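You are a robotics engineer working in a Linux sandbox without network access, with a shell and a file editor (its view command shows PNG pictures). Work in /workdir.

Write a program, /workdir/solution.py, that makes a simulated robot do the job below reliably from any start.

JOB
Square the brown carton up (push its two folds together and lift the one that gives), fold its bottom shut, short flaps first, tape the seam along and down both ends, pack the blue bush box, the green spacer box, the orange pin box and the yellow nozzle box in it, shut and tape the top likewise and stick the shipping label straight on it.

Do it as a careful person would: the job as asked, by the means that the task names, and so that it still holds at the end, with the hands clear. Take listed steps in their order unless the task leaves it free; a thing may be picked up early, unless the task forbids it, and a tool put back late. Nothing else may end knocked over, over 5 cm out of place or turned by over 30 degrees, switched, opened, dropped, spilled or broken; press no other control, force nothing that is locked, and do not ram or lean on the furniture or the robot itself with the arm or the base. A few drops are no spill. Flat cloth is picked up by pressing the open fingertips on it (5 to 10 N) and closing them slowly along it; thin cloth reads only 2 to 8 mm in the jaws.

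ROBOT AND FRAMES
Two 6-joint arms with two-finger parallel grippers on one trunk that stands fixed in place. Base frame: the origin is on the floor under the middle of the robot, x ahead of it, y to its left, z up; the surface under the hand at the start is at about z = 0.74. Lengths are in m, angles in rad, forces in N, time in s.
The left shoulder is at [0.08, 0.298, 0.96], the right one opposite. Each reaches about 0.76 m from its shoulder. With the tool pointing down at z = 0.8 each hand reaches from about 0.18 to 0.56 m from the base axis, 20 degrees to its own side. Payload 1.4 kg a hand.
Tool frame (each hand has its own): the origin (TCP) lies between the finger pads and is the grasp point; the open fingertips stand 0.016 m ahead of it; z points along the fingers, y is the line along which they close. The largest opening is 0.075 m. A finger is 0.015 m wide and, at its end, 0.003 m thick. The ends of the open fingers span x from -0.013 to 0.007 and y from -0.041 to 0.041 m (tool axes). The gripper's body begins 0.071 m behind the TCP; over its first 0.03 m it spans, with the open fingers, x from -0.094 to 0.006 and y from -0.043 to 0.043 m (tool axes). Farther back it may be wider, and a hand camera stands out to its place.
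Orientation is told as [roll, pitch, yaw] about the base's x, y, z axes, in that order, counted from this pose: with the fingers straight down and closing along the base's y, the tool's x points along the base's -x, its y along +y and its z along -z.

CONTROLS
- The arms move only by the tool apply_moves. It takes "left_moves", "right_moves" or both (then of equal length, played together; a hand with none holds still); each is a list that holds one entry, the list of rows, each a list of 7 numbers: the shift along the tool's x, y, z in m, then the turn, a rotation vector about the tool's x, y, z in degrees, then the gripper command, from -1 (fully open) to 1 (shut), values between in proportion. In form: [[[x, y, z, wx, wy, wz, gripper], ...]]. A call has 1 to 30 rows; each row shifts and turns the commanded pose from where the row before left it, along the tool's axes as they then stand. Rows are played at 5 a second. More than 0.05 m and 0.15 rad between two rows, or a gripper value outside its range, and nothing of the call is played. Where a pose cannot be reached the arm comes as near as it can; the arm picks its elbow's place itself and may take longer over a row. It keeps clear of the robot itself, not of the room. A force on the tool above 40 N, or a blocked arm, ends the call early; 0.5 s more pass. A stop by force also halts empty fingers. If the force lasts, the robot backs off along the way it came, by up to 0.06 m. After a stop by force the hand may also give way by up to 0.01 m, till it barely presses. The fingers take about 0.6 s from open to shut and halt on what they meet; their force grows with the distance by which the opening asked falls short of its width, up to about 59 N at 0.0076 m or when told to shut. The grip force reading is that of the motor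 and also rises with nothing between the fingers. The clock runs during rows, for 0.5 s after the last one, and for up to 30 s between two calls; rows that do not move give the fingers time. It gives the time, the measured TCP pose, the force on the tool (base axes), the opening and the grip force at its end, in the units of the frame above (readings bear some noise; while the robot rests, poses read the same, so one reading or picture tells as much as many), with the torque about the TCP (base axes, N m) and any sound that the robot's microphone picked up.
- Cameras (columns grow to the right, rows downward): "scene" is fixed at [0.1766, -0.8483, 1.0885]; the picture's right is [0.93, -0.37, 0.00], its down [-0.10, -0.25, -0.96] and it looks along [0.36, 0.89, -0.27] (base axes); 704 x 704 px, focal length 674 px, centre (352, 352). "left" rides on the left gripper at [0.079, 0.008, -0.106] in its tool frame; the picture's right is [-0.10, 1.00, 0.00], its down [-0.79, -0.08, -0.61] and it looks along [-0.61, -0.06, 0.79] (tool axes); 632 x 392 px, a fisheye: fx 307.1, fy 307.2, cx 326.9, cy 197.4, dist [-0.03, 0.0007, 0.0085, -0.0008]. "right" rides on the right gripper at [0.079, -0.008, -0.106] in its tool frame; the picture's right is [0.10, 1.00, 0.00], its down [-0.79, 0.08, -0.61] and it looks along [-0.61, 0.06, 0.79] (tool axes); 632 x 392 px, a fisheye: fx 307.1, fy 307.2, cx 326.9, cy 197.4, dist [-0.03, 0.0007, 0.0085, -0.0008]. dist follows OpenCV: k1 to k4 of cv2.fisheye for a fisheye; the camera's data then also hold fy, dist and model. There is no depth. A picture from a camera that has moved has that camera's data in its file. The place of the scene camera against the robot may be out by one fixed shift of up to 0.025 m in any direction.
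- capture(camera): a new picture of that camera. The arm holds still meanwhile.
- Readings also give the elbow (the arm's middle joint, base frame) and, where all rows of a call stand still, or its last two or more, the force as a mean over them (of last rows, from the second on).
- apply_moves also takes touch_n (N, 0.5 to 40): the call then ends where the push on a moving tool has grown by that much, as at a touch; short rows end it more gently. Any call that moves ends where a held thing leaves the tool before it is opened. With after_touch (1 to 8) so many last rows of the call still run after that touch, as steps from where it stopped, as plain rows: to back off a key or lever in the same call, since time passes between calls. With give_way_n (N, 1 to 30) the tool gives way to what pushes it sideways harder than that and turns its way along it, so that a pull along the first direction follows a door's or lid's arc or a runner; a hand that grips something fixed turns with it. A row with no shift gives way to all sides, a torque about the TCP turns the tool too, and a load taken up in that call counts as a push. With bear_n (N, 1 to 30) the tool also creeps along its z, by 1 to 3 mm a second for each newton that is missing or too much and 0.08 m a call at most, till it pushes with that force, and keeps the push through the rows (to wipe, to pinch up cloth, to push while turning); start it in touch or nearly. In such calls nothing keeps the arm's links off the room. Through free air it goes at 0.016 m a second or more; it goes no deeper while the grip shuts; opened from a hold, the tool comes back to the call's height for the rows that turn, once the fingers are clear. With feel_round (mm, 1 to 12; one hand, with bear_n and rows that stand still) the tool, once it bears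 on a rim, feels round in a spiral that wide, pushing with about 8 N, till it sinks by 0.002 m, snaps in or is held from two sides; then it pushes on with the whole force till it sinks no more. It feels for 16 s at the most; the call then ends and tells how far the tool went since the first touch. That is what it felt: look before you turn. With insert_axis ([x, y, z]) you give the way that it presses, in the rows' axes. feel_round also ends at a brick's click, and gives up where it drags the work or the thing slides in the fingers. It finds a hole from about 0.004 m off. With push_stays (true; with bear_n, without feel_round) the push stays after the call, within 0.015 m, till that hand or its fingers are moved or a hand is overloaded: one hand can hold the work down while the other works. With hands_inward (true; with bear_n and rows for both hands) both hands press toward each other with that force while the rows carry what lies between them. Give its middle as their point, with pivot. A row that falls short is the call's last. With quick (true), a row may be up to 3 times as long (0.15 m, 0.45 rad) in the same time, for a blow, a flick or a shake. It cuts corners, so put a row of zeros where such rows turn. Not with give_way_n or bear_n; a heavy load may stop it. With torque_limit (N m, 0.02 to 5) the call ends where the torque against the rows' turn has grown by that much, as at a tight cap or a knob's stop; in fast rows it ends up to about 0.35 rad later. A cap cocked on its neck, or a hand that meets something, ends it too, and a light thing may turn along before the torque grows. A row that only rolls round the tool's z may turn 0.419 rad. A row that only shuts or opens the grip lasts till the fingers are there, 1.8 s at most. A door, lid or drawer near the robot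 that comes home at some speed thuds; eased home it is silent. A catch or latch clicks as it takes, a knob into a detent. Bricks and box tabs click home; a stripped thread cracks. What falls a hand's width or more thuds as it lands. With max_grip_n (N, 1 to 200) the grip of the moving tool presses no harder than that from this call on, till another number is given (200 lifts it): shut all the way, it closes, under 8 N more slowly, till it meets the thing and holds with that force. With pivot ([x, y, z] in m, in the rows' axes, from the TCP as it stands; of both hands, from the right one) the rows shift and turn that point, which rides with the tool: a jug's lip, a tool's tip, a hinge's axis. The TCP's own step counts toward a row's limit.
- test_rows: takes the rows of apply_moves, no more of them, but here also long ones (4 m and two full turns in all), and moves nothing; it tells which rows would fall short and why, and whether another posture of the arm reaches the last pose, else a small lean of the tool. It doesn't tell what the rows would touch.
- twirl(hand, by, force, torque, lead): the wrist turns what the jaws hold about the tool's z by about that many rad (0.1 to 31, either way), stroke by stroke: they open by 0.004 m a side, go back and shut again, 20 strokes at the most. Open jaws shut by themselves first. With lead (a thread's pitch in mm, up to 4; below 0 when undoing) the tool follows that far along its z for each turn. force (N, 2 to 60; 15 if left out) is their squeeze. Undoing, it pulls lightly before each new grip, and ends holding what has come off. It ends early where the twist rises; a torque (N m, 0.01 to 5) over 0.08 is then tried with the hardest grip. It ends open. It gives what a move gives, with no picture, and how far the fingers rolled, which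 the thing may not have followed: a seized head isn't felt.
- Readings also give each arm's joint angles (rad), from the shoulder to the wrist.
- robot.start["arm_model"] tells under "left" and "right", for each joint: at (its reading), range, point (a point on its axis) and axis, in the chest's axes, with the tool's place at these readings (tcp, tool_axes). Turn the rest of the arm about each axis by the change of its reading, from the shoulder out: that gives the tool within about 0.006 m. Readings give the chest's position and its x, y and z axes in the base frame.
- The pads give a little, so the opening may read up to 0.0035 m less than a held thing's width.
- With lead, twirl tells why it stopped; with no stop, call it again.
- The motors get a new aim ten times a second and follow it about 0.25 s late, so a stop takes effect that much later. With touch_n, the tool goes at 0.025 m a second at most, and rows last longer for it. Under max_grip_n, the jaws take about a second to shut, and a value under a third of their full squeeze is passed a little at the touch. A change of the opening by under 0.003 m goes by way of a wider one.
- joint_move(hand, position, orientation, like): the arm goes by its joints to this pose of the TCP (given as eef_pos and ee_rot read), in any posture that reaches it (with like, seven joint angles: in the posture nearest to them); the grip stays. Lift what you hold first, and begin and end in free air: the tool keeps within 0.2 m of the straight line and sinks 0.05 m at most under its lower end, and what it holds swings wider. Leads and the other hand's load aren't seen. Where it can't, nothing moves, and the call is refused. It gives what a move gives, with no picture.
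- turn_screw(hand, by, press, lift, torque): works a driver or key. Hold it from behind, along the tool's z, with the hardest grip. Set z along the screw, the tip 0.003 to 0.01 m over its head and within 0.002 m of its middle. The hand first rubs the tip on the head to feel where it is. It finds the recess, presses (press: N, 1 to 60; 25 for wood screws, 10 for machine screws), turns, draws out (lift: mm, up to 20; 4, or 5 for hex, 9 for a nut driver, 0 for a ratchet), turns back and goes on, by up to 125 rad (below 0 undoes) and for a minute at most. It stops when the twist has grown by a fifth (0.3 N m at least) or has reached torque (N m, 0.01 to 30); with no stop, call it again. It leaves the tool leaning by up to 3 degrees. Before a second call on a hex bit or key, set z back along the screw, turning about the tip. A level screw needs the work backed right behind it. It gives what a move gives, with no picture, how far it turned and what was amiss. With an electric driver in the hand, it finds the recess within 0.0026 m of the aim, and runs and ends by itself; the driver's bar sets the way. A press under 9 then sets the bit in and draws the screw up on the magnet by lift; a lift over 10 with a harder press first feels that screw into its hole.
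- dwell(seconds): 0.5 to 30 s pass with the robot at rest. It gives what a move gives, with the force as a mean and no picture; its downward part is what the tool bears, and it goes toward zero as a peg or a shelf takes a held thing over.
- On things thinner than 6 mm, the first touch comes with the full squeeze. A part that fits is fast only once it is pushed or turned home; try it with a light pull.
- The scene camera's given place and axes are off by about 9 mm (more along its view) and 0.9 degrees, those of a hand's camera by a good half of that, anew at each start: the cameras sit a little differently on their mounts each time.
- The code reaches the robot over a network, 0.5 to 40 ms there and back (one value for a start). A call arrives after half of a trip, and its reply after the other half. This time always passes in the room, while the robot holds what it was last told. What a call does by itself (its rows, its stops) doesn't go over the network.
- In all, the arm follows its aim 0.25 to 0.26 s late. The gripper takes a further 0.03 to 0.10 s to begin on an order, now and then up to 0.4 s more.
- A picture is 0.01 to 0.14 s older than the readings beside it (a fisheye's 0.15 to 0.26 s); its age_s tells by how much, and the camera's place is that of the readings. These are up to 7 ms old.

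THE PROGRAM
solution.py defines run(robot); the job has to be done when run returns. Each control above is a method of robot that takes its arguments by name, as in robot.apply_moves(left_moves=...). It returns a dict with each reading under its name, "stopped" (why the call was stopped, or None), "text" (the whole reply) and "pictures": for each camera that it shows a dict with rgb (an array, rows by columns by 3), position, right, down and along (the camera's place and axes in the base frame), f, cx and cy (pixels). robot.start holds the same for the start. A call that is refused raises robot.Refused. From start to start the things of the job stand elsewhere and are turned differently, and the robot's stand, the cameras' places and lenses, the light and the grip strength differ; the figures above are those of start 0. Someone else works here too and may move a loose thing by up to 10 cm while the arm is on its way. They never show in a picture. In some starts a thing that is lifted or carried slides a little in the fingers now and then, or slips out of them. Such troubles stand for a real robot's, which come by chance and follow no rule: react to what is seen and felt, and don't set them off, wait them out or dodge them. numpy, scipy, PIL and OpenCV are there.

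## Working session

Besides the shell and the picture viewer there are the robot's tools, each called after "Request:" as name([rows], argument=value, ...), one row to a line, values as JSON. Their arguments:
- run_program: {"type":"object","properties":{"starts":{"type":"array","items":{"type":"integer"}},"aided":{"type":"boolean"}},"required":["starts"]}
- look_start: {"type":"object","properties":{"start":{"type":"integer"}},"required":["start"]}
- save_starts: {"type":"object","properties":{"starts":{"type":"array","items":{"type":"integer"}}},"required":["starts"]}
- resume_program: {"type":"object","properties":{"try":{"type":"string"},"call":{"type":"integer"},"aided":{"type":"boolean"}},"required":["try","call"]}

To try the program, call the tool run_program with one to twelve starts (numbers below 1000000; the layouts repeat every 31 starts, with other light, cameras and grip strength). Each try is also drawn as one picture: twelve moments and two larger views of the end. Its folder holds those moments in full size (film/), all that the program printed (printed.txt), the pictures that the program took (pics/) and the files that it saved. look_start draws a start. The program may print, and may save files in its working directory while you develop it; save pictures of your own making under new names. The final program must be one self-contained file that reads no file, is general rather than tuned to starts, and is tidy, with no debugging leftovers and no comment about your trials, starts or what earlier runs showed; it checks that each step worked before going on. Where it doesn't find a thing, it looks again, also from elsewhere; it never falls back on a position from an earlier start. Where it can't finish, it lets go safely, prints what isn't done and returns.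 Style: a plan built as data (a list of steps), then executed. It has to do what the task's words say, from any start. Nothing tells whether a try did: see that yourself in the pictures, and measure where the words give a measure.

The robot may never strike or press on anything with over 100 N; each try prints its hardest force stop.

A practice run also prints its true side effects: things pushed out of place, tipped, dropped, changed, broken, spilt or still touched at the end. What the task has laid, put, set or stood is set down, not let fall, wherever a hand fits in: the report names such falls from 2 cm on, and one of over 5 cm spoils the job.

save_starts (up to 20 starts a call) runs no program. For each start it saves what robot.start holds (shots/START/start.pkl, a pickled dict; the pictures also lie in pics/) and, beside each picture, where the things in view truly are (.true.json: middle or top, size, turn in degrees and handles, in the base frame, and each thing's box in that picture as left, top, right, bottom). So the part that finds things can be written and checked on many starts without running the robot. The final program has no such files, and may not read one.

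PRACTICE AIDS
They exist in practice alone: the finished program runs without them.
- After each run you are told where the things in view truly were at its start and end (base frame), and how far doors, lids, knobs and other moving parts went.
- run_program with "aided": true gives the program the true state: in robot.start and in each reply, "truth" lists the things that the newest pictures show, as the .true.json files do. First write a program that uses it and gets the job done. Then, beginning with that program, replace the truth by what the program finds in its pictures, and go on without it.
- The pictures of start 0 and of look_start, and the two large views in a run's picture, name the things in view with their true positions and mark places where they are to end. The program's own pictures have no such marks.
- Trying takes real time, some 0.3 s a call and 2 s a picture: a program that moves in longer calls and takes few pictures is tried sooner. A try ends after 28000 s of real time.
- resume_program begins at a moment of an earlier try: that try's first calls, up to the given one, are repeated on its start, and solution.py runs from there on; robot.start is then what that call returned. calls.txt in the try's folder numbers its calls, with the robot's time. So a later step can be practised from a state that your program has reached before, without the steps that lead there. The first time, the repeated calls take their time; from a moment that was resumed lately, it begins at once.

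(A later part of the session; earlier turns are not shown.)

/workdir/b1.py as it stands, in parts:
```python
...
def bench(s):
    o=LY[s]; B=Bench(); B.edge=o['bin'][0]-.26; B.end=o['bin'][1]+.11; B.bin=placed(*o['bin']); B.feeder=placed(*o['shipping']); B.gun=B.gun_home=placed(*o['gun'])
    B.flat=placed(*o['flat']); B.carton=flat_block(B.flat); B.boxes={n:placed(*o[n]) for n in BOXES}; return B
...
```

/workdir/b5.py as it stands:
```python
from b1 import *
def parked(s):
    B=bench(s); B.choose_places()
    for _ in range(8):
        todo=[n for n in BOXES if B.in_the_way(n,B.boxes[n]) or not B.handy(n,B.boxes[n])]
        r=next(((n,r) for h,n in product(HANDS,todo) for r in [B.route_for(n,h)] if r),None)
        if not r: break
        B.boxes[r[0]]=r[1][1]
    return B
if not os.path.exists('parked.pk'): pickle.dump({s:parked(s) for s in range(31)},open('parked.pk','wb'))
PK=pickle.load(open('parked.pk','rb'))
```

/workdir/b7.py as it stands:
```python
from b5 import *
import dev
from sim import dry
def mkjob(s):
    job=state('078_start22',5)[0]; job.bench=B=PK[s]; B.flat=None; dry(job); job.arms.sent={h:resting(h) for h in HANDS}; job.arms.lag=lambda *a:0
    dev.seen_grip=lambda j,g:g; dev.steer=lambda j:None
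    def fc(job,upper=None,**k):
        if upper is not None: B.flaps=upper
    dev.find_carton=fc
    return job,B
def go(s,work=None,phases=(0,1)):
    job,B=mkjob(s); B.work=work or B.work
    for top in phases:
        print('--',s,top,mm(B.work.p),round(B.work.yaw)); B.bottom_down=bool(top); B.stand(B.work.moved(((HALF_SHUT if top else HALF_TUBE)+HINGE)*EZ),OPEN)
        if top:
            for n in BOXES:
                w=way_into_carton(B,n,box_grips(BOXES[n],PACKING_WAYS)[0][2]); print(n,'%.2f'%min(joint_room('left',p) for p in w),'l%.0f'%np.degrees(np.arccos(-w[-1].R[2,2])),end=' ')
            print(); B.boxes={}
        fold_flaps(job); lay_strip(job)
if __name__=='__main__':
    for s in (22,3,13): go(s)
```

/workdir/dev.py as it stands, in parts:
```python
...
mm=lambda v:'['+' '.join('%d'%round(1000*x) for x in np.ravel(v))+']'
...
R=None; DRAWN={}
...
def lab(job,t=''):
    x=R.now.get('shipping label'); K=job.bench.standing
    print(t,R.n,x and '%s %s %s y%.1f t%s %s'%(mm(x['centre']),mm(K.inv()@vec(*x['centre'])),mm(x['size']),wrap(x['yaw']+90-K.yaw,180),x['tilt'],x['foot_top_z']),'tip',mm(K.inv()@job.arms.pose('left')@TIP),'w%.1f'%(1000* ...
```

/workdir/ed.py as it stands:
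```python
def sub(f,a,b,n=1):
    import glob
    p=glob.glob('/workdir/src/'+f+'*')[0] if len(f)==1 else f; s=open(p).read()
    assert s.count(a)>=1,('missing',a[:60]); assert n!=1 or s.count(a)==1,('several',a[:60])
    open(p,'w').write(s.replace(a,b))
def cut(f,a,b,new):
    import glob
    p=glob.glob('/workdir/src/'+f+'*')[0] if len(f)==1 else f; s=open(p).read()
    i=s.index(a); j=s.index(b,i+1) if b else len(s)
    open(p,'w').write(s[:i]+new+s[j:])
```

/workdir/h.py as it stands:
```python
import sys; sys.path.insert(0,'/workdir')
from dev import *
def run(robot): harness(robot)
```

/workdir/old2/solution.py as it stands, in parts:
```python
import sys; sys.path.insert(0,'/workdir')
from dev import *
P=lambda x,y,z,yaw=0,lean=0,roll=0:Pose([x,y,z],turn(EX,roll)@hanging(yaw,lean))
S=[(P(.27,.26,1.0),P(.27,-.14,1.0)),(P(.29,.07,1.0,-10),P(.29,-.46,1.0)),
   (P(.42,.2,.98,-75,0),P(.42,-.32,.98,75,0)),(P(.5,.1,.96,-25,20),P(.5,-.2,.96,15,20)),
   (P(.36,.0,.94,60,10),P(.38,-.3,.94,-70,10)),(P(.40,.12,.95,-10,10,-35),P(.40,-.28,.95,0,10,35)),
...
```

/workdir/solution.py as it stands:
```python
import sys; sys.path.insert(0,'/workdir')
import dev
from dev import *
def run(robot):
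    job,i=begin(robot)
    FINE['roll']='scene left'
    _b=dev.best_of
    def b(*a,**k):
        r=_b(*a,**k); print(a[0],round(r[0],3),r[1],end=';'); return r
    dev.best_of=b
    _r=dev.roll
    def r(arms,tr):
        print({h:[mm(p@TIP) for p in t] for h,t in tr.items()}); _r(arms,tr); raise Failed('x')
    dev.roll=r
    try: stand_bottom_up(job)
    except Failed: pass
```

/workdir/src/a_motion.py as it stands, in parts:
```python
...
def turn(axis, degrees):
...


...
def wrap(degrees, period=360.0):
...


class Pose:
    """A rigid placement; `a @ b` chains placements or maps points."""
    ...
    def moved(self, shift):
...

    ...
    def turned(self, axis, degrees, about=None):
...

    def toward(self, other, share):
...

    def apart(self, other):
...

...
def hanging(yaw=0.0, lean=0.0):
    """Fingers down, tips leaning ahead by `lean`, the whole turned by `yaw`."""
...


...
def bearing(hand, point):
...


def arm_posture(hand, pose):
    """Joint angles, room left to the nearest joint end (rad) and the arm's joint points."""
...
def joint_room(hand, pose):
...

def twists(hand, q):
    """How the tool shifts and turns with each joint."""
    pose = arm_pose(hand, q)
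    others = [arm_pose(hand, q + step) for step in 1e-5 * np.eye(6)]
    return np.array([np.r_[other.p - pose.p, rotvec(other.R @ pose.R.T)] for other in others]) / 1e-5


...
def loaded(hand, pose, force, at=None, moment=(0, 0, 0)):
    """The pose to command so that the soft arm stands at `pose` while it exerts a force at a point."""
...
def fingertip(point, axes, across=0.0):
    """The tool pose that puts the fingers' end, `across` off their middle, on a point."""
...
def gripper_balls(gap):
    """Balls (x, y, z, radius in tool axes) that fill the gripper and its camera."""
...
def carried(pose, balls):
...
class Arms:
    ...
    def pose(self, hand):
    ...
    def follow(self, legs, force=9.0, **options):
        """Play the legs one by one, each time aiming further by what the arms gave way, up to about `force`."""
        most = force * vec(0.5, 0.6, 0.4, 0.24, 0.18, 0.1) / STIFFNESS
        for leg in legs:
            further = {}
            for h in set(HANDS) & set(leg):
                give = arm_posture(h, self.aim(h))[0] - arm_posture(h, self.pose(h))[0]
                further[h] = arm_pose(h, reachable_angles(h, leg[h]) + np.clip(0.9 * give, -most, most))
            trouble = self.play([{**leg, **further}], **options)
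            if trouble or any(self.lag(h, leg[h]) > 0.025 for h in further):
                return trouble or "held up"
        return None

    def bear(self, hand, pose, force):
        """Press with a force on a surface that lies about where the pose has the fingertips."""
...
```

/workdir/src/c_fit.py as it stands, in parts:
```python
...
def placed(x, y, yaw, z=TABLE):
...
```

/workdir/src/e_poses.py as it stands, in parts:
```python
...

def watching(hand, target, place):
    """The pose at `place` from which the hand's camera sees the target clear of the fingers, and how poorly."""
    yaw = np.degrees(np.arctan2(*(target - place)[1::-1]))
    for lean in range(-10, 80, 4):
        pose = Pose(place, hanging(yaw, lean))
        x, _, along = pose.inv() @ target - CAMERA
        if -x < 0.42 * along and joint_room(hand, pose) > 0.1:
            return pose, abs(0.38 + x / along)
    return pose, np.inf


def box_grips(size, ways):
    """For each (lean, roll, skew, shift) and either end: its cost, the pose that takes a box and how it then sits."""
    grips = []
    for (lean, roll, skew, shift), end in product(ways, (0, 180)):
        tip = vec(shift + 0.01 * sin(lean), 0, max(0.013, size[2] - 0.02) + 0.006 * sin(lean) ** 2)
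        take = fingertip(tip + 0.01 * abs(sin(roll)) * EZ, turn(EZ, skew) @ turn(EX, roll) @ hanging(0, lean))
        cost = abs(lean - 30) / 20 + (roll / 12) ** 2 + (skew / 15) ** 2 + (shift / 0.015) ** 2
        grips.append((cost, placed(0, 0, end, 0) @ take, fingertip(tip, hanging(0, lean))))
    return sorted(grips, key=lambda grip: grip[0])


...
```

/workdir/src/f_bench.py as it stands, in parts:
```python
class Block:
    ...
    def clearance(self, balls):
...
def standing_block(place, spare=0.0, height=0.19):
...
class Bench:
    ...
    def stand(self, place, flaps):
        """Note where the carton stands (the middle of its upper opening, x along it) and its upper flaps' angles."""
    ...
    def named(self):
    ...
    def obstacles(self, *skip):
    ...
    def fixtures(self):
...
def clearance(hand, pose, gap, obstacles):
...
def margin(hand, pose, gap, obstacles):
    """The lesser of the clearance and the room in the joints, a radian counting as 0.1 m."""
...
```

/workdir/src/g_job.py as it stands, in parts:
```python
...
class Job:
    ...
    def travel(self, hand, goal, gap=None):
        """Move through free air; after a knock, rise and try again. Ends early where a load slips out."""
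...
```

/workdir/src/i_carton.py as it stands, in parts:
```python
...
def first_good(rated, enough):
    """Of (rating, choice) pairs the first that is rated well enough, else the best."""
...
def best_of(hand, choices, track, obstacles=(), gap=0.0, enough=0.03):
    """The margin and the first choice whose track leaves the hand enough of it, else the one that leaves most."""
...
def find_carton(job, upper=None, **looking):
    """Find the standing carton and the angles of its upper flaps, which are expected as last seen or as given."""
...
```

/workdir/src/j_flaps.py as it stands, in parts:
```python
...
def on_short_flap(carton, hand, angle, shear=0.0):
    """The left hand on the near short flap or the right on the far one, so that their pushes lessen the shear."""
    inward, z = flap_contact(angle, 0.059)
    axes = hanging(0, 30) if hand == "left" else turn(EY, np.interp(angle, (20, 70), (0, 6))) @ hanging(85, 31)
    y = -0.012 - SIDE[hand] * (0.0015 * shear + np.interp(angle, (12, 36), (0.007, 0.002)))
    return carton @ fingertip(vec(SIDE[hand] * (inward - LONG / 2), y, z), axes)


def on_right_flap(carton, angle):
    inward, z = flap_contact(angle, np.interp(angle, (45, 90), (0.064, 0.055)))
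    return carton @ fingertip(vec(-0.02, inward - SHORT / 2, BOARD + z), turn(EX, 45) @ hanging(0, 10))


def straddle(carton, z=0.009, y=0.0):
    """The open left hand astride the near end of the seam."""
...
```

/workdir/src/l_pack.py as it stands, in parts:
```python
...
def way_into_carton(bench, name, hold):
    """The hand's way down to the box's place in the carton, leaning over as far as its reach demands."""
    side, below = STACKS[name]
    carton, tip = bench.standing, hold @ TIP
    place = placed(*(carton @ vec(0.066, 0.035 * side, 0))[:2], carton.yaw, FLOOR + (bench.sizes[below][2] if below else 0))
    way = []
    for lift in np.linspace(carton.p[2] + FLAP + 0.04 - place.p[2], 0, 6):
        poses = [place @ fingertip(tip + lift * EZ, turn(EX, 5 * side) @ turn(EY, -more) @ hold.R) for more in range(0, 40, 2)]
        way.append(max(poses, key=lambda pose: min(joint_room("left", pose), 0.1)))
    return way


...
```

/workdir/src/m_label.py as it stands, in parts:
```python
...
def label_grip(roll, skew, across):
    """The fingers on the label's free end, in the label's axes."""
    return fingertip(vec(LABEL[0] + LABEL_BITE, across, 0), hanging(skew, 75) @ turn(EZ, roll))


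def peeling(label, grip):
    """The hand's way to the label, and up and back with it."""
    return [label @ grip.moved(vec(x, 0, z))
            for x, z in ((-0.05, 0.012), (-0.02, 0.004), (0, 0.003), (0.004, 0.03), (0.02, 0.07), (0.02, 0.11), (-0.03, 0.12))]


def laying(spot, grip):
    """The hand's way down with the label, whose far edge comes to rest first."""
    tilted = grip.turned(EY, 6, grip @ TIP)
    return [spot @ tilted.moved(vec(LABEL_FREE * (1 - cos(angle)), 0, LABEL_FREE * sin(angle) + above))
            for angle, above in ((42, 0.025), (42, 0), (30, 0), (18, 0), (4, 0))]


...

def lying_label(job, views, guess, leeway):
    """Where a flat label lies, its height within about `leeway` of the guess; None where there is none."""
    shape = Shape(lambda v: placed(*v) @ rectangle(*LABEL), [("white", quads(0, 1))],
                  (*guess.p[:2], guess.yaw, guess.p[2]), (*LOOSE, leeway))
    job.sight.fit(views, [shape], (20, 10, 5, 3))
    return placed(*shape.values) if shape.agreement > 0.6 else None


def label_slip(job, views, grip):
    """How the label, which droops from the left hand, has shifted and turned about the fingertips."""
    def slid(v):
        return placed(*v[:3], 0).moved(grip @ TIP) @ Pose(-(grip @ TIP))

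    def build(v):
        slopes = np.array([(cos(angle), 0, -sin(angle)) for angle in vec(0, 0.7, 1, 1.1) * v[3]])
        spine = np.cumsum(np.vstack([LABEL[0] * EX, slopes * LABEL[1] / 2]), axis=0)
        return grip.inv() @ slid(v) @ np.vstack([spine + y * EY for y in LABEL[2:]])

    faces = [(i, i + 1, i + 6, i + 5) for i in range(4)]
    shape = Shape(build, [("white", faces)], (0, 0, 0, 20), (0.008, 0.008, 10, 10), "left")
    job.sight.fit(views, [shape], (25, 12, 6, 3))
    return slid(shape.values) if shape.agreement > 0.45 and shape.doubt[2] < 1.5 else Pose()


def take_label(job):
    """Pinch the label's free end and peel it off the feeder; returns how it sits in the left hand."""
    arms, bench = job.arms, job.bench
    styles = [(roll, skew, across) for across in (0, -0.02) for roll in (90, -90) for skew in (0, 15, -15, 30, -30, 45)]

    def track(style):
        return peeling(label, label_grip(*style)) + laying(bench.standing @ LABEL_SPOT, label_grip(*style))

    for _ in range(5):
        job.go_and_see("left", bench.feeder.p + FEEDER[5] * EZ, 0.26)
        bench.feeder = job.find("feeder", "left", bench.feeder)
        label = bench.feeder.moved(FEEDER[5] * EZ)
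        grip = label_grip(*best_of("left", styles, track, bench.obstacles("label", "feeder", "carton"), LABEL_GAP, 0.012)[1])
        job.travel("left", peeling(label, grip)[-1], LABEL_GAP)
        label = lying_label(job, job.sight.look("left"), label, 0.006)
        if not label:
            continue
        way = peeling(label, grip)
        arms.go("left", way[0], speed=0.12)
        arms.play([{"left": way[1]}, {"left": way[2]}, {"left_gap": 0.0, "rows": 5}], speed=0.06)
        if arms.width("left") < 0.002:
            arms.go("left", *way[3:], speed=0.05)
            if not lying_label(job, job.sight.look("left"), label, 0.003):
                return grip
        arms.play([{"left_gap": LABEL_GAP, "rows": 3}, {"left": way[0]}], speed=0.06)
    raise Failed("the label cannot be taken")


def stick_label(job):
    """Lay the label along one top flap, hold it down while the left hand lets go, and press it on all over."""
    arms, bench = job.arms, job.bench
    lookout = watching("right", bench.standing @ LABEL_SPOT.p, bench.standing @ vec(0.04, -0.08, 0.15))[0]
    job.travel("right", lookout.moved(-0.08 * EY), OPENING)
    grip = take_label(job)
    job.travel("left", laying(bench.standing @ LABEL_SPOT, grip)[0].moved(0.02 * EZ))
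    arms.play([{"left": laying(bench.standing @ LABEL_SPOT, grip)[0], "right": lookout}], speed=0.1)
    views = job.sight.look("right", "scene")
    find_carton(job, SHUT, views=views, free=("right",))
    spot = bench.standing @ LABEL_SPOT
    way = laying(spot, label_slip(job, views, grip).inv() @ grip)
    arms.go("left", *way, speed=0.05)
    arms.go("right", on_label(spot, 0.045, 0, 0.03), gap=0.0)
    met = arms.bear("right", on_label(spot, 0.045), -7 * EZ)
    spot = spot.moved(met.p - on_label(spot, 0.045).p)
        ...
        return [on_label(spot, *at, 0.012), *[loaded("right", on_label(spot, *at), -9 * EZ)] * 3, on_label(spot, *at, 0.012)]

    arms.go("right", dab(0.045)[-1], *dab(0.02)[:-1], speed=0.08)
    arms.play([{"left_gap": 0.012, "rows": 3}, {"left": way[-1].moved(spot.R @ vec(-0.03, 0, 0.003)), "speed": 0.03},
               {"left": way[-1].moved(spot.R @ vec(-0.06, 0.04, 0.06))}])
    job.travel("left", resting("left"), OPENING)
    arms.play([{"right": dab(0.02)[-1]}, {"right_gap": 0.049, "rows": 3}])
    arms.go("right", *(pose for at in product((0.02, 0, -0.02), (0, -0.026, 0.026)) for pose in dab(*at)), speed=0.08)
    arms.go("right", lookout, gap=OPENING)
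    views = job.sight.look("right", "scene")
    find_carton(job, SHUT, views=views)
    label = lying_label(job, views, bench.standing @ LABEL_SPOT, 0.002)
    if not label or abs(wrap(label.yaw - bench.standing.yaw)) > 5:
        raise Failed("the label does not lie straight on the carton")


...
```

```bash
cd /workdir && cat > e.py <<'E'
from ed import *
sub('a','''                give = arm_posture(h, self.aim(h))[0] - arm_posture(h, self.pose(h))[0]
''','''                give = arm_posture(h, self.aim(h))[0] - arm_posture(h, self.pose(h))[0]
                give[3] += np.sum((give - np.clip(give, -most, most))[1:3])
''')
sub('a','''def twists(hand, q):''','''def first_in_reach(hand, poses, room):
    """The first pose that leaves the joints so much room, else the one that leaves most."""
    return max(poses, key=lambda pose: min(joint_room(hand, pose), room))


def twists(hand, q):''')
sub('l','''way.append(max(poses, key=lambda pose: min(joint_room("left", pose), 0.1)))''','''way.append(first_in_reach("left", poses, 0.11))''')
cut('j','''    axes = hanging(0, 30) if hand''','def on_right_flap','''    y = -0.012 - SIDE[hand] * (0.0015 * shear + np.interp(angle, (12, 36), (0.007, 0.002)))
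    point = vec(SIDE[hand] * (inward - LONG / 2), y, z)
    if hand == "left":
        return carton @ fingertip(point, hanging(0, 30))
    tilt = turn(EY, np.interp(angle, (20, 70), (0, 6)))
    leans = np.arange(31, np.interp(angle, (30, 80), (50, 33)))
    return first_in_reach(hand, [carton @ fingertip(point, tilt @ hanging(85, lean)) for lean in leans], 0.25)


''')
sub('m','''    styles = [(roll, skew, across) for across in (0, -0.02) for roll in (90, -90) for skew in (0, 15, -15, 30, -30, 45)]

    def track(style):
        return peeling(label, label_grip(*style)) + laying(bench.standing @ LABEL_SPOT, label_grip(*style))

''','')
sub('m','''        grip = label_grip(*best_of("left", styles, track, bench.obstacles("label", "feeder", "carton"), LABEL_GAP, 0.012)[1])
''','''        grip = choose_label_grip(bench)[1]
''')
sub('m','''def take_label(job):''','''def choose_label_grip(bench):
    """The margin and the grip with which the left hand can both peel the label off and lay it down."""
    def room(grip):
        ways = ((peeling(bench.feeder.moved(FEEDER[5] * EZ), grip), LABEL_GAP, bench.obstacles("label")),
                (laying(bench.standing @ LABEL_SPOT, grip), 0.0, bench.obstacles("label", "carton")))
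        return min(margin("left", pose, gap, obstacles) for way, gap, obstacles in ways for pose in way)

    grips = (label_grip(roll, skew, across) for skew in (0, -15, 15, -30, 30, -45, 45, -60) for roll in (90, -90)
             for across in (-0.0005 * skew, -0.0005 * skew + 0.012 * (skew == 0)))
    return first_good(((room(grip), grip) for grip in grips), 0.008)


def take_label(job):''')
E
python3 e.py; cat > t.py <<'E'
from b6 import *
for s,B in PK.items():
    B.boxes={}; B.stand(B.work.moved((HALF_SHUT+HINGE)*EZ),SHUT); lab=B.feeder.moved(.075*EZ); o='%2d %s y%3.0f'%(s,mm(lab.p[:2]),lab.yaw)
    for roll in (90,-90):
        o+=' |'
        for skew in (45,30,15,0,-15,-30,-45,-60,-75):
            g=label_grip(roll,skew,-.0005*skew)
            ways = ((peeling(lab, g), LABEL_GAP, B.obstacles("label","feeder")),(laying(B.standing @ LABEL_SPOT, g), 0.0, B.obstacles("label", "carton")))
            o+='%4d'%(1000*min(margin("left", pose, gap, obstacles) for way, gap, obstacles in ways for pose in way))
    print(o)
for roll in (90,-90): print([round(1000*min(B.named()['feeder'].clearance(carried(p,gripper_balls(.03))) for p in peeling(lab,label_grip(roll,k,-.0005*k)))) for k in (45,30,15,0,-15,-30,-45,-60,-75)])
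E
python3 t.py
```

```text
 0 [620 205] y  0 |-115  10  12  16  -9 -29 -29 -37-108 | -98 -46   0   4   3 -35 -42 -45 -47
 1 [570 155] y  0 |-115 -24   3  16  -9 -29 -29 -37 -69 |-107 -46   0  -6  -8 -35 -42 -45 -47
 2 [620 205] y  0 |-115  10  12  16  -9 -29 -29 -37-108 | -98 -46   0   4   3 -35 -42 -45 -47
 3 [670 205] y  0 | -96  13  14  20  -9 -29 -29 -37 -97 |-105 -40   3  21   3 -35 -42 -45 -86
 4 [612 31] y-30 |-115 -29 -19 -28 -29 -35 -41 -91-108 | -98 -46  -4 -34 -37 -42 -43 -63-262
 5 [670 55] y  0 |-169 -35 -30 -19  -9 -29 -29 -37 -42 |-107 -40 -22 -17  -1 -35 -42 -45 -47
 6 [613 -21] y 27 |-555-420-240 -60 -60 -61 -59 -52 -29 |-383-249-104 -54 -51 -25 -22 -22 -13
 7 [642 61] y-13 |-115 -29 -11 -20 -29 -29 -37 -42 -89 | -98 -46 -13 -10 -36 -43 -49 -47 -95
 8 [618 64] y 19 |-351-169 -40 -38 -28 -13  14  -7 -19 |-189 -95 -59 -22 -22 -13   2 -22 -35
 9 [656 79] y  1 |-130 -30 -25  -3  26  28  17   7 -18 |-104 -46 -13  -5  23  26  -1 -27 -35
10 [570 55] y  0 |-115 -52 -50 -36 -14 -29 -29 -37 -42 | -98 -59 -22 -22 -20 -35 -42 -45 -47
11 [611 216] y -5 |-115  10  12   0 -29 -29 -35 -50 -76 | -98 -46   0   1 -25 -40 -47 -47 -81
12 [620 105] y  0 |-115 -29 -20 -21 -29 -29 -37 -47 -54 |-107 -46 -13  -9 -38 -60 -68 -67 -67
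13 [504 81] y 17 |-165 -67 -56 -53 -40 -16 -29 -29 -29 | -98 -71 -98 -22 -22 -14 -32 -46 -48
14 [635 121] y 28 |-375-211 -30 -28 -21 -27 -29 -29 -34 |-213 -72 -84 -16 -13 -23 -48 -67 -68
15 [633 49] y-33 |-115 -11 -28 -29 -34 -37 -44-106-182 | -98 -46 -25 -42 -53 -56 -46-154-344
16 [648 82] y 10 |-251 -46 -29 -20  -9 -29 -29 -36 -42 | -98 -72 -21 -13  -4 -35 -42 -50 -47
17 [550 47] y 13 |-237 -73 -60 -57 -52 -36 -29 -29 -35 | -98 -92 -67 -22 -22 -22 -35 -37 -42
18 [682 108] y -4 | -96 -20   0 -29 -29 -34 -42 -48 -63 |-105 -40   2 -25 -52 -68 -67 -67 -73
19 [606 15] y -7 |-115 -55 -52 -37 -12 -18 -28 -35 -37 |-104 -46 -22 -22 -17 -25 -36 -37 -39
20 [674 98] y -3 |-115 -20  -2 -25 -29 -29 -37 -47 -53 | -98 -46   0 -12 -39 -59 -59 -59 -59
21 [570 105] y  0 |-115 -31 -29 -21 -29 -29 -37 -47 -54 |-107 -46 -21 -13 -38 -60 -68 -67 -67
22 [726 76] y -6 |-125 -38 -31 -19 -29 -29 -37 -42 -47 | -80 -28 -22 -21 -35 -44 -54 -57-157
23 [720 116] y 12 |-303-102 -16   6  32  47  39  22 -10 |-136 -41   3  17  39  46  40   7 -16
24 [744 86] y-29 | -29 -20 -29 -29 -36 -45 -59-163-370 | -80 -22 -50 -59 -67 -59-138-335-556
25 [620 155] y  0 |-115 -11  12  16  12   8  -9 -19 -62 | -98 -46   0  10  10   7 -29 -35 -37
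26 [746 49] y -7 |-175 -59 -41 -26 -23 -29 -34 -37 -46 | -80 -29 -22 -22 -21 -37 -42 -68-195
27 [604 65] y 13 |-269 -73 -41 -36 -24   0   1 -17 -24 |-115-106 -31 -22 -21 -13 -10 -35 -37
28 [696 160] y 17 |-276 -70  -3  18  32  -4 -29 -29 -35 |-116 -59   0  25  37   6 -35 -40 -42
29 [648 107] y-11 | -96 -20 -15 -29 -29 -37 -46 -59-106 |-105 -40 -16 -42 -63 -68 -68 -68-112
30 [714 73] y 21 |-505-276 -91 -28 -19  -7 -29 -29 -35 |-323-110 -31 -15 -13   0 -35 -42 -47
[19, 21, 22, 22, 23, 22, 22, 21, 17]
[22, 22, 23, 22, 22, 21, 19, 16, 11]
```

```bash
cd /workdir && cat > t.py <<'E'
from b6 import *
import dev
for s,B in PK.items():
    B.boxes={}; lab=B.feeder.moved(.075*EZ); o='%2d %s y%3.0f'%(s,mm(lab.p[:2]),lab.yaw)
    for lean in (75,65):
      dev.label_grip=lambda roll,skew,across: fingertip(vec(LABEL[0] + LABEL_BITE, across, 0), hanging(skew, lean) @ turn(EZ, roll))
      o+=' |'
      for sh in (0,.04,.08,.12,.16):
        P=B.work.moved(vec(0,-sh,HALF_SHUT+HINGE)); B.stand(P,SHUT); m,g=choose_label_grip(B)
        o+='%4d'%(1000*m)
        if m>.008: break
      rim=standing_block(P).rim(); o+=' room%d sk%.0f'%(1000*min(t.clearance(rim) for t in B.fixtures()),np.degrees(np.arctan2(g.R[1,2],g.R[0,2])))
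    print(o)
E
python3 t.py
```

```text
 0 [620 205] y  0 |  16 room94 sk0 |  21 room94 sk0
 1 [570 155] y  0 |  16 room94 sk0 |  21 room94 sk0
 2 [620 205] y  0 |  16 room94 sk0 |  21 room94 sk0
 3 [670 205] y  0 |  20 room104 sk0 |  21 room104 sk0
 4 [612 31] y-30 |  -4  -2  -5  -7  -9 room94 sk15 |   1   1   0  -7  -7 room94 sk-15
 5 [670 55] y  0 |  -1  16 room104 sk0 |  11 room104 sk-15
 6 [613 -21] y 27 | -22 -13  12 room94 sk-60 |   0   3  12 room94 sk-60
 7 [642 61] y-13 | -10  12 room94 sk15 |  12 room94 sk15
 8 [618 64] y 19 |  14 room94 sk-45 |  15 room94 sk-45
 9 [656 79] y  1 |  22 room94 sk-15 |  20 room94 sk0
10 [570 55] y  0 | -14   6  16 room94 sk0 |   0   9 room94 sk0
11 [611 216] y -5 |  12 room94 sk15 |  13 room94 sk0
12 [620 105] y  0 |  -9   3  12 room94 sk15 |   7  21 room94 sk15
13 [504 81] y 17 | -14 -10  20 room94 sk-15 |   0   0  18 room94 sk-15
14 [635 121] y 28 | -13   3   8 room104 sk-15 |   4  10 room104 sk0
15 [633 49] y-33 | -11 -18 -25 -25 -25 room94 sk15 |   2  -7  -7  -7  -7 room94 sk-15
16 [648 82] y 10 |  -4  16 room94 sk0 |  11 room94 sk0
17 [550 47] y 13 | -22   1   7  15 room94 sk0 |   0   5   9 room94 sk-15
18 [682 108] y -4 |   2   4   4  -4  -7 room104 sk15 |   8 room104 sk30
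19 [606 15] y -7 | -12   7  16 room94 sk0 |   0   8 room94 sk0
20 [674 98] y -3 |   0  12 room94 sk15 |  17 room94 sk15
21 [570 105] y  0 | -13  -5  12 room94 sk15 |  -5  15 room94 sk15
22 [726 76] y -6 | -14  -1   9 room154 sk15 |   0   5  21 room154 sk15
23 [720 116] y 12 |  15 room104 sk0 |  21 room104 sk0
24 [744 86] y-29 | -20 -20 -20 -29 -29 room154 sk0 |  -6  -6  -7  -7  -7 room154 sk0
25 [620 155] y  0 |  16 room94 sk0 |  21 room94 sk0
26 [746 49] y -7 | -19  -1  22 room144 sk0 |   0  12 room116 sk0
27 [604 65] y 13 |   1  22 room94 sk-30 |   8 room94 sk-30
28 [696 160] y 17 |  18 room104 sk0 |  21 room104 sk0
29 [648 107] y-11 | -15  -2 -15 -15 -16 room104 sk15 |   7  -7  -7  -7  -7 room104 sk0
30 [714 73] y 21 |   0  11 room104 sk-15 |   8 room104 sk-15
```

```bash
cd /workdir && cat > e.py <<'E'
from ed import *
sub('m','hanging(skew, 75)','hanging(skew, 68)')
sub('m','''    tilted = grip.turned(EY, 6, grip @ TIP)
    return [spot @ tilted.moved(''','''    return [spot @ grip.moved(''')
sub('m','vec(0, 0.7, 1, 1.1) * v[3]','vec(0.2, 0.75, 1, 1.1) * v[3]')
sub('m','(0, 0, 0, 20), (0.008','(0, 0, 0, 30), (0.008')
sub('m','((-0.05, 0.012), (-0.02, 0.004),','((-0.04, 0.014), (-0.02, 0.004),')
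cut('m','def choose_label_grip','def take_label','''def choose_label_grip(bench, carton):
    """The margin and the grip with which the left hand can peel the label off and lay it on a carton that stands there."""
    others = bench.obstacles("label", "carton")

    def room(grip):
        ways = ((peeling(bench.feeder.moved(FEEDER[5] * EZ), grip), LABEL_GAP, others + [standing_block(carton, 0, 2 * HALF_SHUT)]),
                (laying(carton @ LABEL_SPOT, grip), 0.0, others))
        return min(margin("left", pose, gap, obstacles) for way, gap, obstacles in ways for pose in way)

    grips = (label_grip(roll, skew, across - 0.0004 * skew) for across in (0, 0.012, -0.012)
             for skew in (0, -15, 15, -30, 30, -45, 45, -60) for roll in (90, -90) if abs(across - 0.0004 * skew) < 0.026)
    return first_good(((room(grip), grip) for grip in grips), 0.015)


def drag_carton(job, goal):
    """Slide the shut carton along with the right hand's fingertips pressed on its top."""
    arms, bench = job.arms, job.bench
    touch = fingertip(2 * BOARD * EZ, hanging(35, 8))
    job.travel("right", (bench.standing @ touch).moved(0.07 * EZ), OPENING)
    find_carton(job, SHUT)
    start = bench.standing
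    arms.go("right", (start @ touch).moved(0.02 * EZ))
    met = start.inv() @ arms.bear("right", start @ touch, -10 * EZ)
    pull = 4 * (goal.p - start.p) / max(start.apart(goal)[0], 0.04) - 10 * EZ
    arms.go("right", *(loaded("right", start.toward(goal, share) @ met, pull) for share in np.linspace(0, 1, 6)),
            loaded("right", goal @ met, -5 * EZ), goal @ met, (goal @ met).moved(0.11 * EZ), speed=0.07, spin=25)
    bench.stand(goal, SHUT)
    find_carton(job, SHUT)


def clear_way_to_label(job):
    """Slide the carton aside, if the left hand needs its room to get at the label."""
    bench = job.bench
    places = [placed(bench.work.p[0], bench.work.p[1] - shift, bench.work.yaw - angle, bench.standing.p[2])
              for angle in (0, 16, 32) for shift in (0.04, 0.08, 0.12, 0.15)]
    for _ in range(3):
        now = choose_label_grip(bench, bench.standing)[0]
        if now > 0.007:
            return
        free = (p for p in places if min(thing.clearance(standing_block(p).rim()) for thing in bench.fixtures()) > 0.03)
        room, goal = first_good(((choose_label_grip(bench, place)[0], place) for place in free), 0.015)
        if room > now + 0.004:
            drag_carton(job, goal)


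''')
sub('m','''        label = bench.feeder.moved(FEEDER[5] * EZ)
        grip = choose_label_grip(bench)[1]
''','''        clear_way_to_label(job)
        job.travel("right", lookout(bench.standing).moved(-0.08 * EY), OPENING)
        label, grip = bench.feeder.moved(FEEDER[5] * EZ), choose_label_grip(bench, bench.standing)[1]
''')
sub('m','''    lookout = watching("right", bench.standing @ LABEL_SPOT.p, bench.standing @ vec(0.04, -0.08, 0.15))[0]
    job.travel("right", lookout.moved(-0.08 * EY), OPENING)
''','')
sub('m','"right": lookout}]','"right": lookout(bench.standing)}]')
sub('m','arms.go("right", lookout, gap','arms.go("right", lookout(bench.standing), gap')
sub('m','def lying_label','''def lookout(carton):
    return watching("right", carton @ LABEL_SPOT.p, carton @ vec(0.04, -0.08, 0.15))[0]


def lying_label''')
E
python3 e.py; cat > t.py <<'E'
from b7 import *
import dev
dev.lying_label=lambda j,v,g,l: g if l!=.003 else None; dev.label_slip=lambda *a:Pose()
for s in range(31):
    job,B=mkjob(s); job.sight.look=lambda *a:[]; job.arms.wd={'left':0.0}
    B.boxes={}; B.stand(B.work.moved((HALF_SHUT+HINGE)*EZ),SHUT); t=time.time()
    stick_label(job); m,g=choose_label_grip(B,B.standing)
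    print(s,mm(B.standing.p[:2]-B.work.p[:2]),round(B.standing.yaw),'m%d sk%.0f %.0fs'%(1000*m,np.degrees(np.arctan2(g.R[1,2],g.R[0,2])),time.time()-t))
E
python3 t.py | sed -E 's/ l.label\[[-0-9, ]*\]//' | grep -v "take_label [0-9]*$" | tr '\n' ';' | sed 's/  */ /g'
```

```text
 stick_label 131 r.reach[-18, 0, 1]; stick_label 150 r.reach[-18, 0, 1];0 [0 0] -28 m19 sk0 1s; stick_label 131 r.reach[-18, 0, 1]; stick_label 150 r.reach[-18, 0, 1];1 [0 0] -28 m19 sk0 1s; stick_label 131 r.reach[-18, 0, 1]; stick_label 150 r.reach[-18, 0, 1];2 [0 0] -28 m19 sk0 1s; stick_label 131 r.reach[-17, 0, 1]; stick_label 150 r.reach[-17, 0, 1];3 [0 0] -28 m22 sk0 1s; stick_label 131 r.reach[-18, 0, 1]; stick_label 150 r.reach[-18, 0, 1];4 [0 0] -28 m11 sk30 2s; stick_label 131 r.reach[-17, 0, 1]; stick_label 150 r.reach[-17, 0, 1];5 [0 0] -28 m16 sk0 1s; stick_label 131 r.reach[-30, 0, 1]; stick_label 150 r.reach[-30, 0, 1];6 [0 -80] -28 m21 sk-60 2s; stick_label 131 r.reach[-18, 0, 1]; stick_label 150 r.reach[-18, 0, 1];7 [0 0] -28 m16 sk15 1s; stick_label 131 r.reach[-18, 0, 1]; stick_label 150 r.reach[-18, 0, 1];8 [0 0] -28 m21 sk-45 1s; stick_label 131 r.reach[-18, 0, 1]; stick_label 150 r.reach[-18, 0, 1];9 [0 0] -28 m19 sk0 1s; stick_label 131 r.reach[-18, 0, 1]; stick_label 147 l.carton[6, 2]; stick_label 150 r.reach[-18, 0, 1];10 [0 0] -28 m7 sk-15 2s; stick_label 131 r.reach[-18, 0, 1]; stick_label 150 r.reach[-18, 0, 1];11 [0 0] -28 m17 sk15 1s; stick_label 131 r.reach[-18, 0, 1]; stick_label 150 r.reach[-18, 0, 1];12 [0 0] -28 m13 sk15 2s; take_label 119 l.bin[6, 1]; stick_label 131 r.reach[-18, 0, 1]; stick_label 150 r.reach[-18, 0, 1];13 [0 0] -28 m7 sk-30 2s; stick_label 131 r.reach[-17, 0, 1]; stick_label 147 l.carton[6, 3]; stick_label 150 r.reach[-17, 0, 1];14 [0 0] -28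 m9 sk-15 2s;15 [0 -40] -44 m18 sk45 4s; stick_label 131 r.reach[-18, 0, 1]; stick_label 150 r.reach[-18, 0, 1];16 [0 0] -28 m17 sk0 1s; stick_label 131 r.reach[-30, 0, 1]; stick_label 150 r.reach[-30, 0, 1];17 [0 -80] -28 m16 sk-15 2s; stick_label 131 r.reach[-17, 0, 1]; stick_label 150 r.reach[-17, 0, 1];18 [0 0] -28 m20 sk30 2s; stick_label 131 r.reach[-18, 0, 1]; stick_label 147 l.carton[6, 2]; stick_label 150 r.reach[-18, 0, 1];19 [0 0] -28 m10 sk-15 2s; stick_label 131 r.reach[-18, 0, 1]; stick_label 150 r.reach[-18, 0, 1];20 [0 0] -28 m15 sk15 1s; take_label 117 l.bin[7, 1]; stick_label 131 r.reach[-18, 0, 1]; stick_label 150 r.reach[-18, 0, 1];21 [0 0] -28 m7 sk15 2s; stick_label 131 r.reach[-17, 0, 1]; stick_label 150 r.reach[-17, 0, 1];22 [0 -40] -28 m15 sk15 2s; stick_label 131 r.reach[-17, 0, 1]; stick_label 150 r.reach[-17, 0, 1];23 [0 0] -28 m22 sk0 1s;24 [0 -40] -60 m8 sk45 6s; stick_label 131 r.reach[-18, 0, 1]; stick_label 150 r.reach[-18, 0, 1];25 [0 0] -28 m19 sk0 1s; stick_label 131 r.reach[-22, 0, 1]; stick_label 150 r.reach[-22, 0, 1];26 [0 -80] -28 m22 sk0 2s; stick_label 131 r.reach[-18, 0, 1]; stick_label 150 r.reach[-18, 0, 1];27 [0 0] -28 m17 sk-30 2s; stick_label 131 r.reach[-17, 0, 1]; stick_label 150 r.reach[-17, 0, 1];28 [0 0] -28 m22 sk0 1s; stick_label 131 r.reach[-17, 0, 1]; stick_label 150 r.reach[-17, 0, 1];29 [0 0] -28 m13 sk30 2s; stick_label 131 r.reach[-17, 0, 1]; stick_label 150 r.reach[-17, 0, 1];30 [0 0] -28 m18 sk-15 1s;
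```

```bash
cd /workdir && cat > e.py <<'E'
from ed import *
cut('e','def watching','def box_grips','''def watching(hand, target, place):
    """The pose at `place` from which the hand's camera sees the target clear of the fingers, and how poorly."""
    def poorness(pose):
        x, y, along = pose.inv() @ target - CAMERA
        return abs(0.34 + np.arctan2(x, along)) + 0.5 * np.arctan2(y, along) ** 2 + 20 * max(0, 0.1 - joint_room(hand, pose))

    out = bearing(hand, place)
    yaw = out + np.clip(wrap(np.degrees(np.arctan2(*(target - place)[1::-1])) - out), -100, 100)
    pose = min((Pose(place, hanging(yaw, lean)) for lean in range(-18, 80, 4)), key=poorness)
    return pose, poorness(pose)


''')
sub('m','vec(0.04, -0.08, 0.15))[0]','vec(0.09, -0.15, 0.15))[0]')
E
python3 e.py; cat >> t.py <<'E'
E
python3 t.py | sed -E 's/ l.label\[[-0-9, ]*\]//' | grep -v "take_label [0-9]*$" | grep -A1 "^ " | tr '\n' ';' | sed 's/  */ /g'
cat > t.py <<'E'
from b7 import *
for s in (22,13):
  B=PK[s]
  for z in (HALF_TUBE,HALF_SHUT):
    K=B.work.moved((z+HINGE)*EZ)
    for h,t,p in (('left',(-.05,0,0),(-0.17, 0.06, 0.09)),('right',(.05,0,0),(0.22, -0.15, 0.06)),('left',(-.05,0,0),(-0.12, 0.12, 0.15)),('right',(.05,0,0), (0.14, -0.13, 0.14)),('left',(0.03, 0, -0.06),(-0.03, 0.01, 0.15)),('right',(0,0,0),(0, -0.2, 0.18)),('right',LABEL_SPOT.p,(.09,-.15,.15))):
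        P,poor=watching(h,K@vec(*t),K@vec(*p)); print('%.2f l%.0f cam%s'%(poor,np.degrees(np.arccos(-P.R[2,2])),mm(K.inv()@P@CAMERA)),end=' ')
    print()
E
python3 t.py
```

```text
 stick_label 147 l.carton[6, 2];10 [0 0] -28 m7 sk-15 2s;--; take_label 119 l.bin[6, 1];13 [0 0] -28 m7 sk-30 2s; stick_label 147 l.carton[6, 3];14 [0 0] -28 m9 sk-15 2s;--; stick_label 147 l.carton[6, 2];19 [0 0] -28 m10 sk-15 2s;--; take_label 117 l.bin[7, 1];21 [0 0] -28 m7 sk15 2s;0.01 l50 cam[-288 119 98] 18.01 l18 cam[246 -183 185] 0.08 l42 cam[-185 232 176] 20.92 l18 cam[164 -165 265] 0.35 l38 cam[-156 31 185] 0.01 l38 cam[0 -328 215] 12.65 l2 cam[142 -214 253] 
0.01 l50 cam[-288 119 98] 7.92 l18 cam[246 -183 185] 0.00 l34 cam[-183 228 194] 8.59 l6 cam[191 -204 237] 0.21 l26 cam[-146 29 211] 0.01 l38 cam[0 -328 215] 2.91 l10 cam[128 -196 268] 
0.01 l50 cam[-288 119 98] 6.22 l18 cam[242 -186 185] 0.00 l34 cam[-183 228 194] 9.59 l18 cam[164 -165 265] 0.35 l38 cam[-156 31 185] 3.25 l46 cam[0 -331 197] 6.16 l18 cam[117 -183 275] 
0.01 l50 cam[-288 119 98] 0.66 l10 cam[270 -232 151] 0.00 l34 cam[-183 228 194] 0.58 l14 cam[169 -172 262] 0.21 l26 cam[-146 29 211] 0.01 l38 cam[0 -328 215] 0.32 l6 cam[146 -220 247] 
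```

```bash
cd /workdir && cat > e.py <<'E'
from ed import *
cut('e','def watching','def box_grips','''def watching(hand, target, place):
    """The pose at `place` from which the hand's camera sees the target clear of the fingers, and how poorly."""
    def rated(lean, tilt):
        pose = Pose(place, turn(EZ, out) @ turn(EY, -tilt) @ hanging(aside, lean))
        x, y, along = pose.inv() @ target - CAMERA
        return pose, abs(0.34 + np.arctan2(x, along)) + 0.5 * np.arctan2(y, along) ** 2 + 0.004 * tilt

    out = bearing(hand, place)
    aside = np.clip(wrap(np.degrees(np.arctan2(*(target - place)[1::-1])) - out), -100, 100)
    choices = sorted((rated(lean, tilt) for lean in range(-20, 80, 5) for tilt in (0, 15, 30, 45)), key=lambda choice: choice[1])
    return next((choice for choice in choices if joint_room(hand, choice[0]) > 0.12), (choices[0][0], np.inf))


''')
E
python3 e.py; python3 t.py; cp h.py solution.py
```

```text
0.01 l50 cam[-288 119 98] 0.61 l41 cam[277 -260 107] 0.09 l35 cam[-193 221 195] 0.16 l52 cam[207 -243 156] 0.37 l40 cam[-157 31 180] 0.04 l40 cam[0 -329 210] 0.17 l47 cam[159 -259 179] 
0.01 l50 cam[-288 119 98] 0.53 l31 cam[283 -252 116] 0.01 l35 cam[-183 228 192] 0.07 l42 cam[207 -240 169] 0.26 l30 cam[-150 30 202] 0.02 l35 cam[0 -326 222] 0.09 l42 cam[165 -254 181] 
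0.01 l50 cam[-288 119 98] 0.64 l27 cam[265 -256 126] 0.01 l35 cam[-183 228 192] 0.28 l42 cam[191 -244 183] 0.37 l40 cam[-157 31 180] 0.07 l39 cam[-10 -327 215] 0.37 l35 cam[133 -257 214] 
0.01 l50 cam[-288 119 98] 0.58 l31 cam[270 -259 116] 0.01 l35 cam[-183 228 192] 0.15 l36 cam[202 -238 184] 0.26 l30 cam[-150 30 202] 0.02 l35 cam[0 -326 222] 0.17 l31 cam[154 -251 206] 
```

```bash
cd /workdir && sed -i 's/- out), -100, 100)/- out), -88, 88)/' src/e_poses.py && python3 t.py | cut -c1-250 | tail -2
```

```text
0.01 l50 cam[-288 119 98] 0.45 l47 cam[259 -275 77] 0.01 l35 cam[-183 228 192] 0.18 l53 cam[189 -252 154] 0.37 l40 cam[-157 31 180] 0.07 l39 cam[-10 -327 215] 0.19 l53 cam[141 -271 164] 
0.01 l50 cam[-288 119 98] 0.39 l52 cam[262 -275 66] 0.01 l35 cam[-183 228 192] 0.10 l43 cam[189 -249 168] 0.26 l30 cam[-150 30 202] 0.02 l35 cam[0 -326 222] 0.10 l43 cam[141 -269 178] 
```

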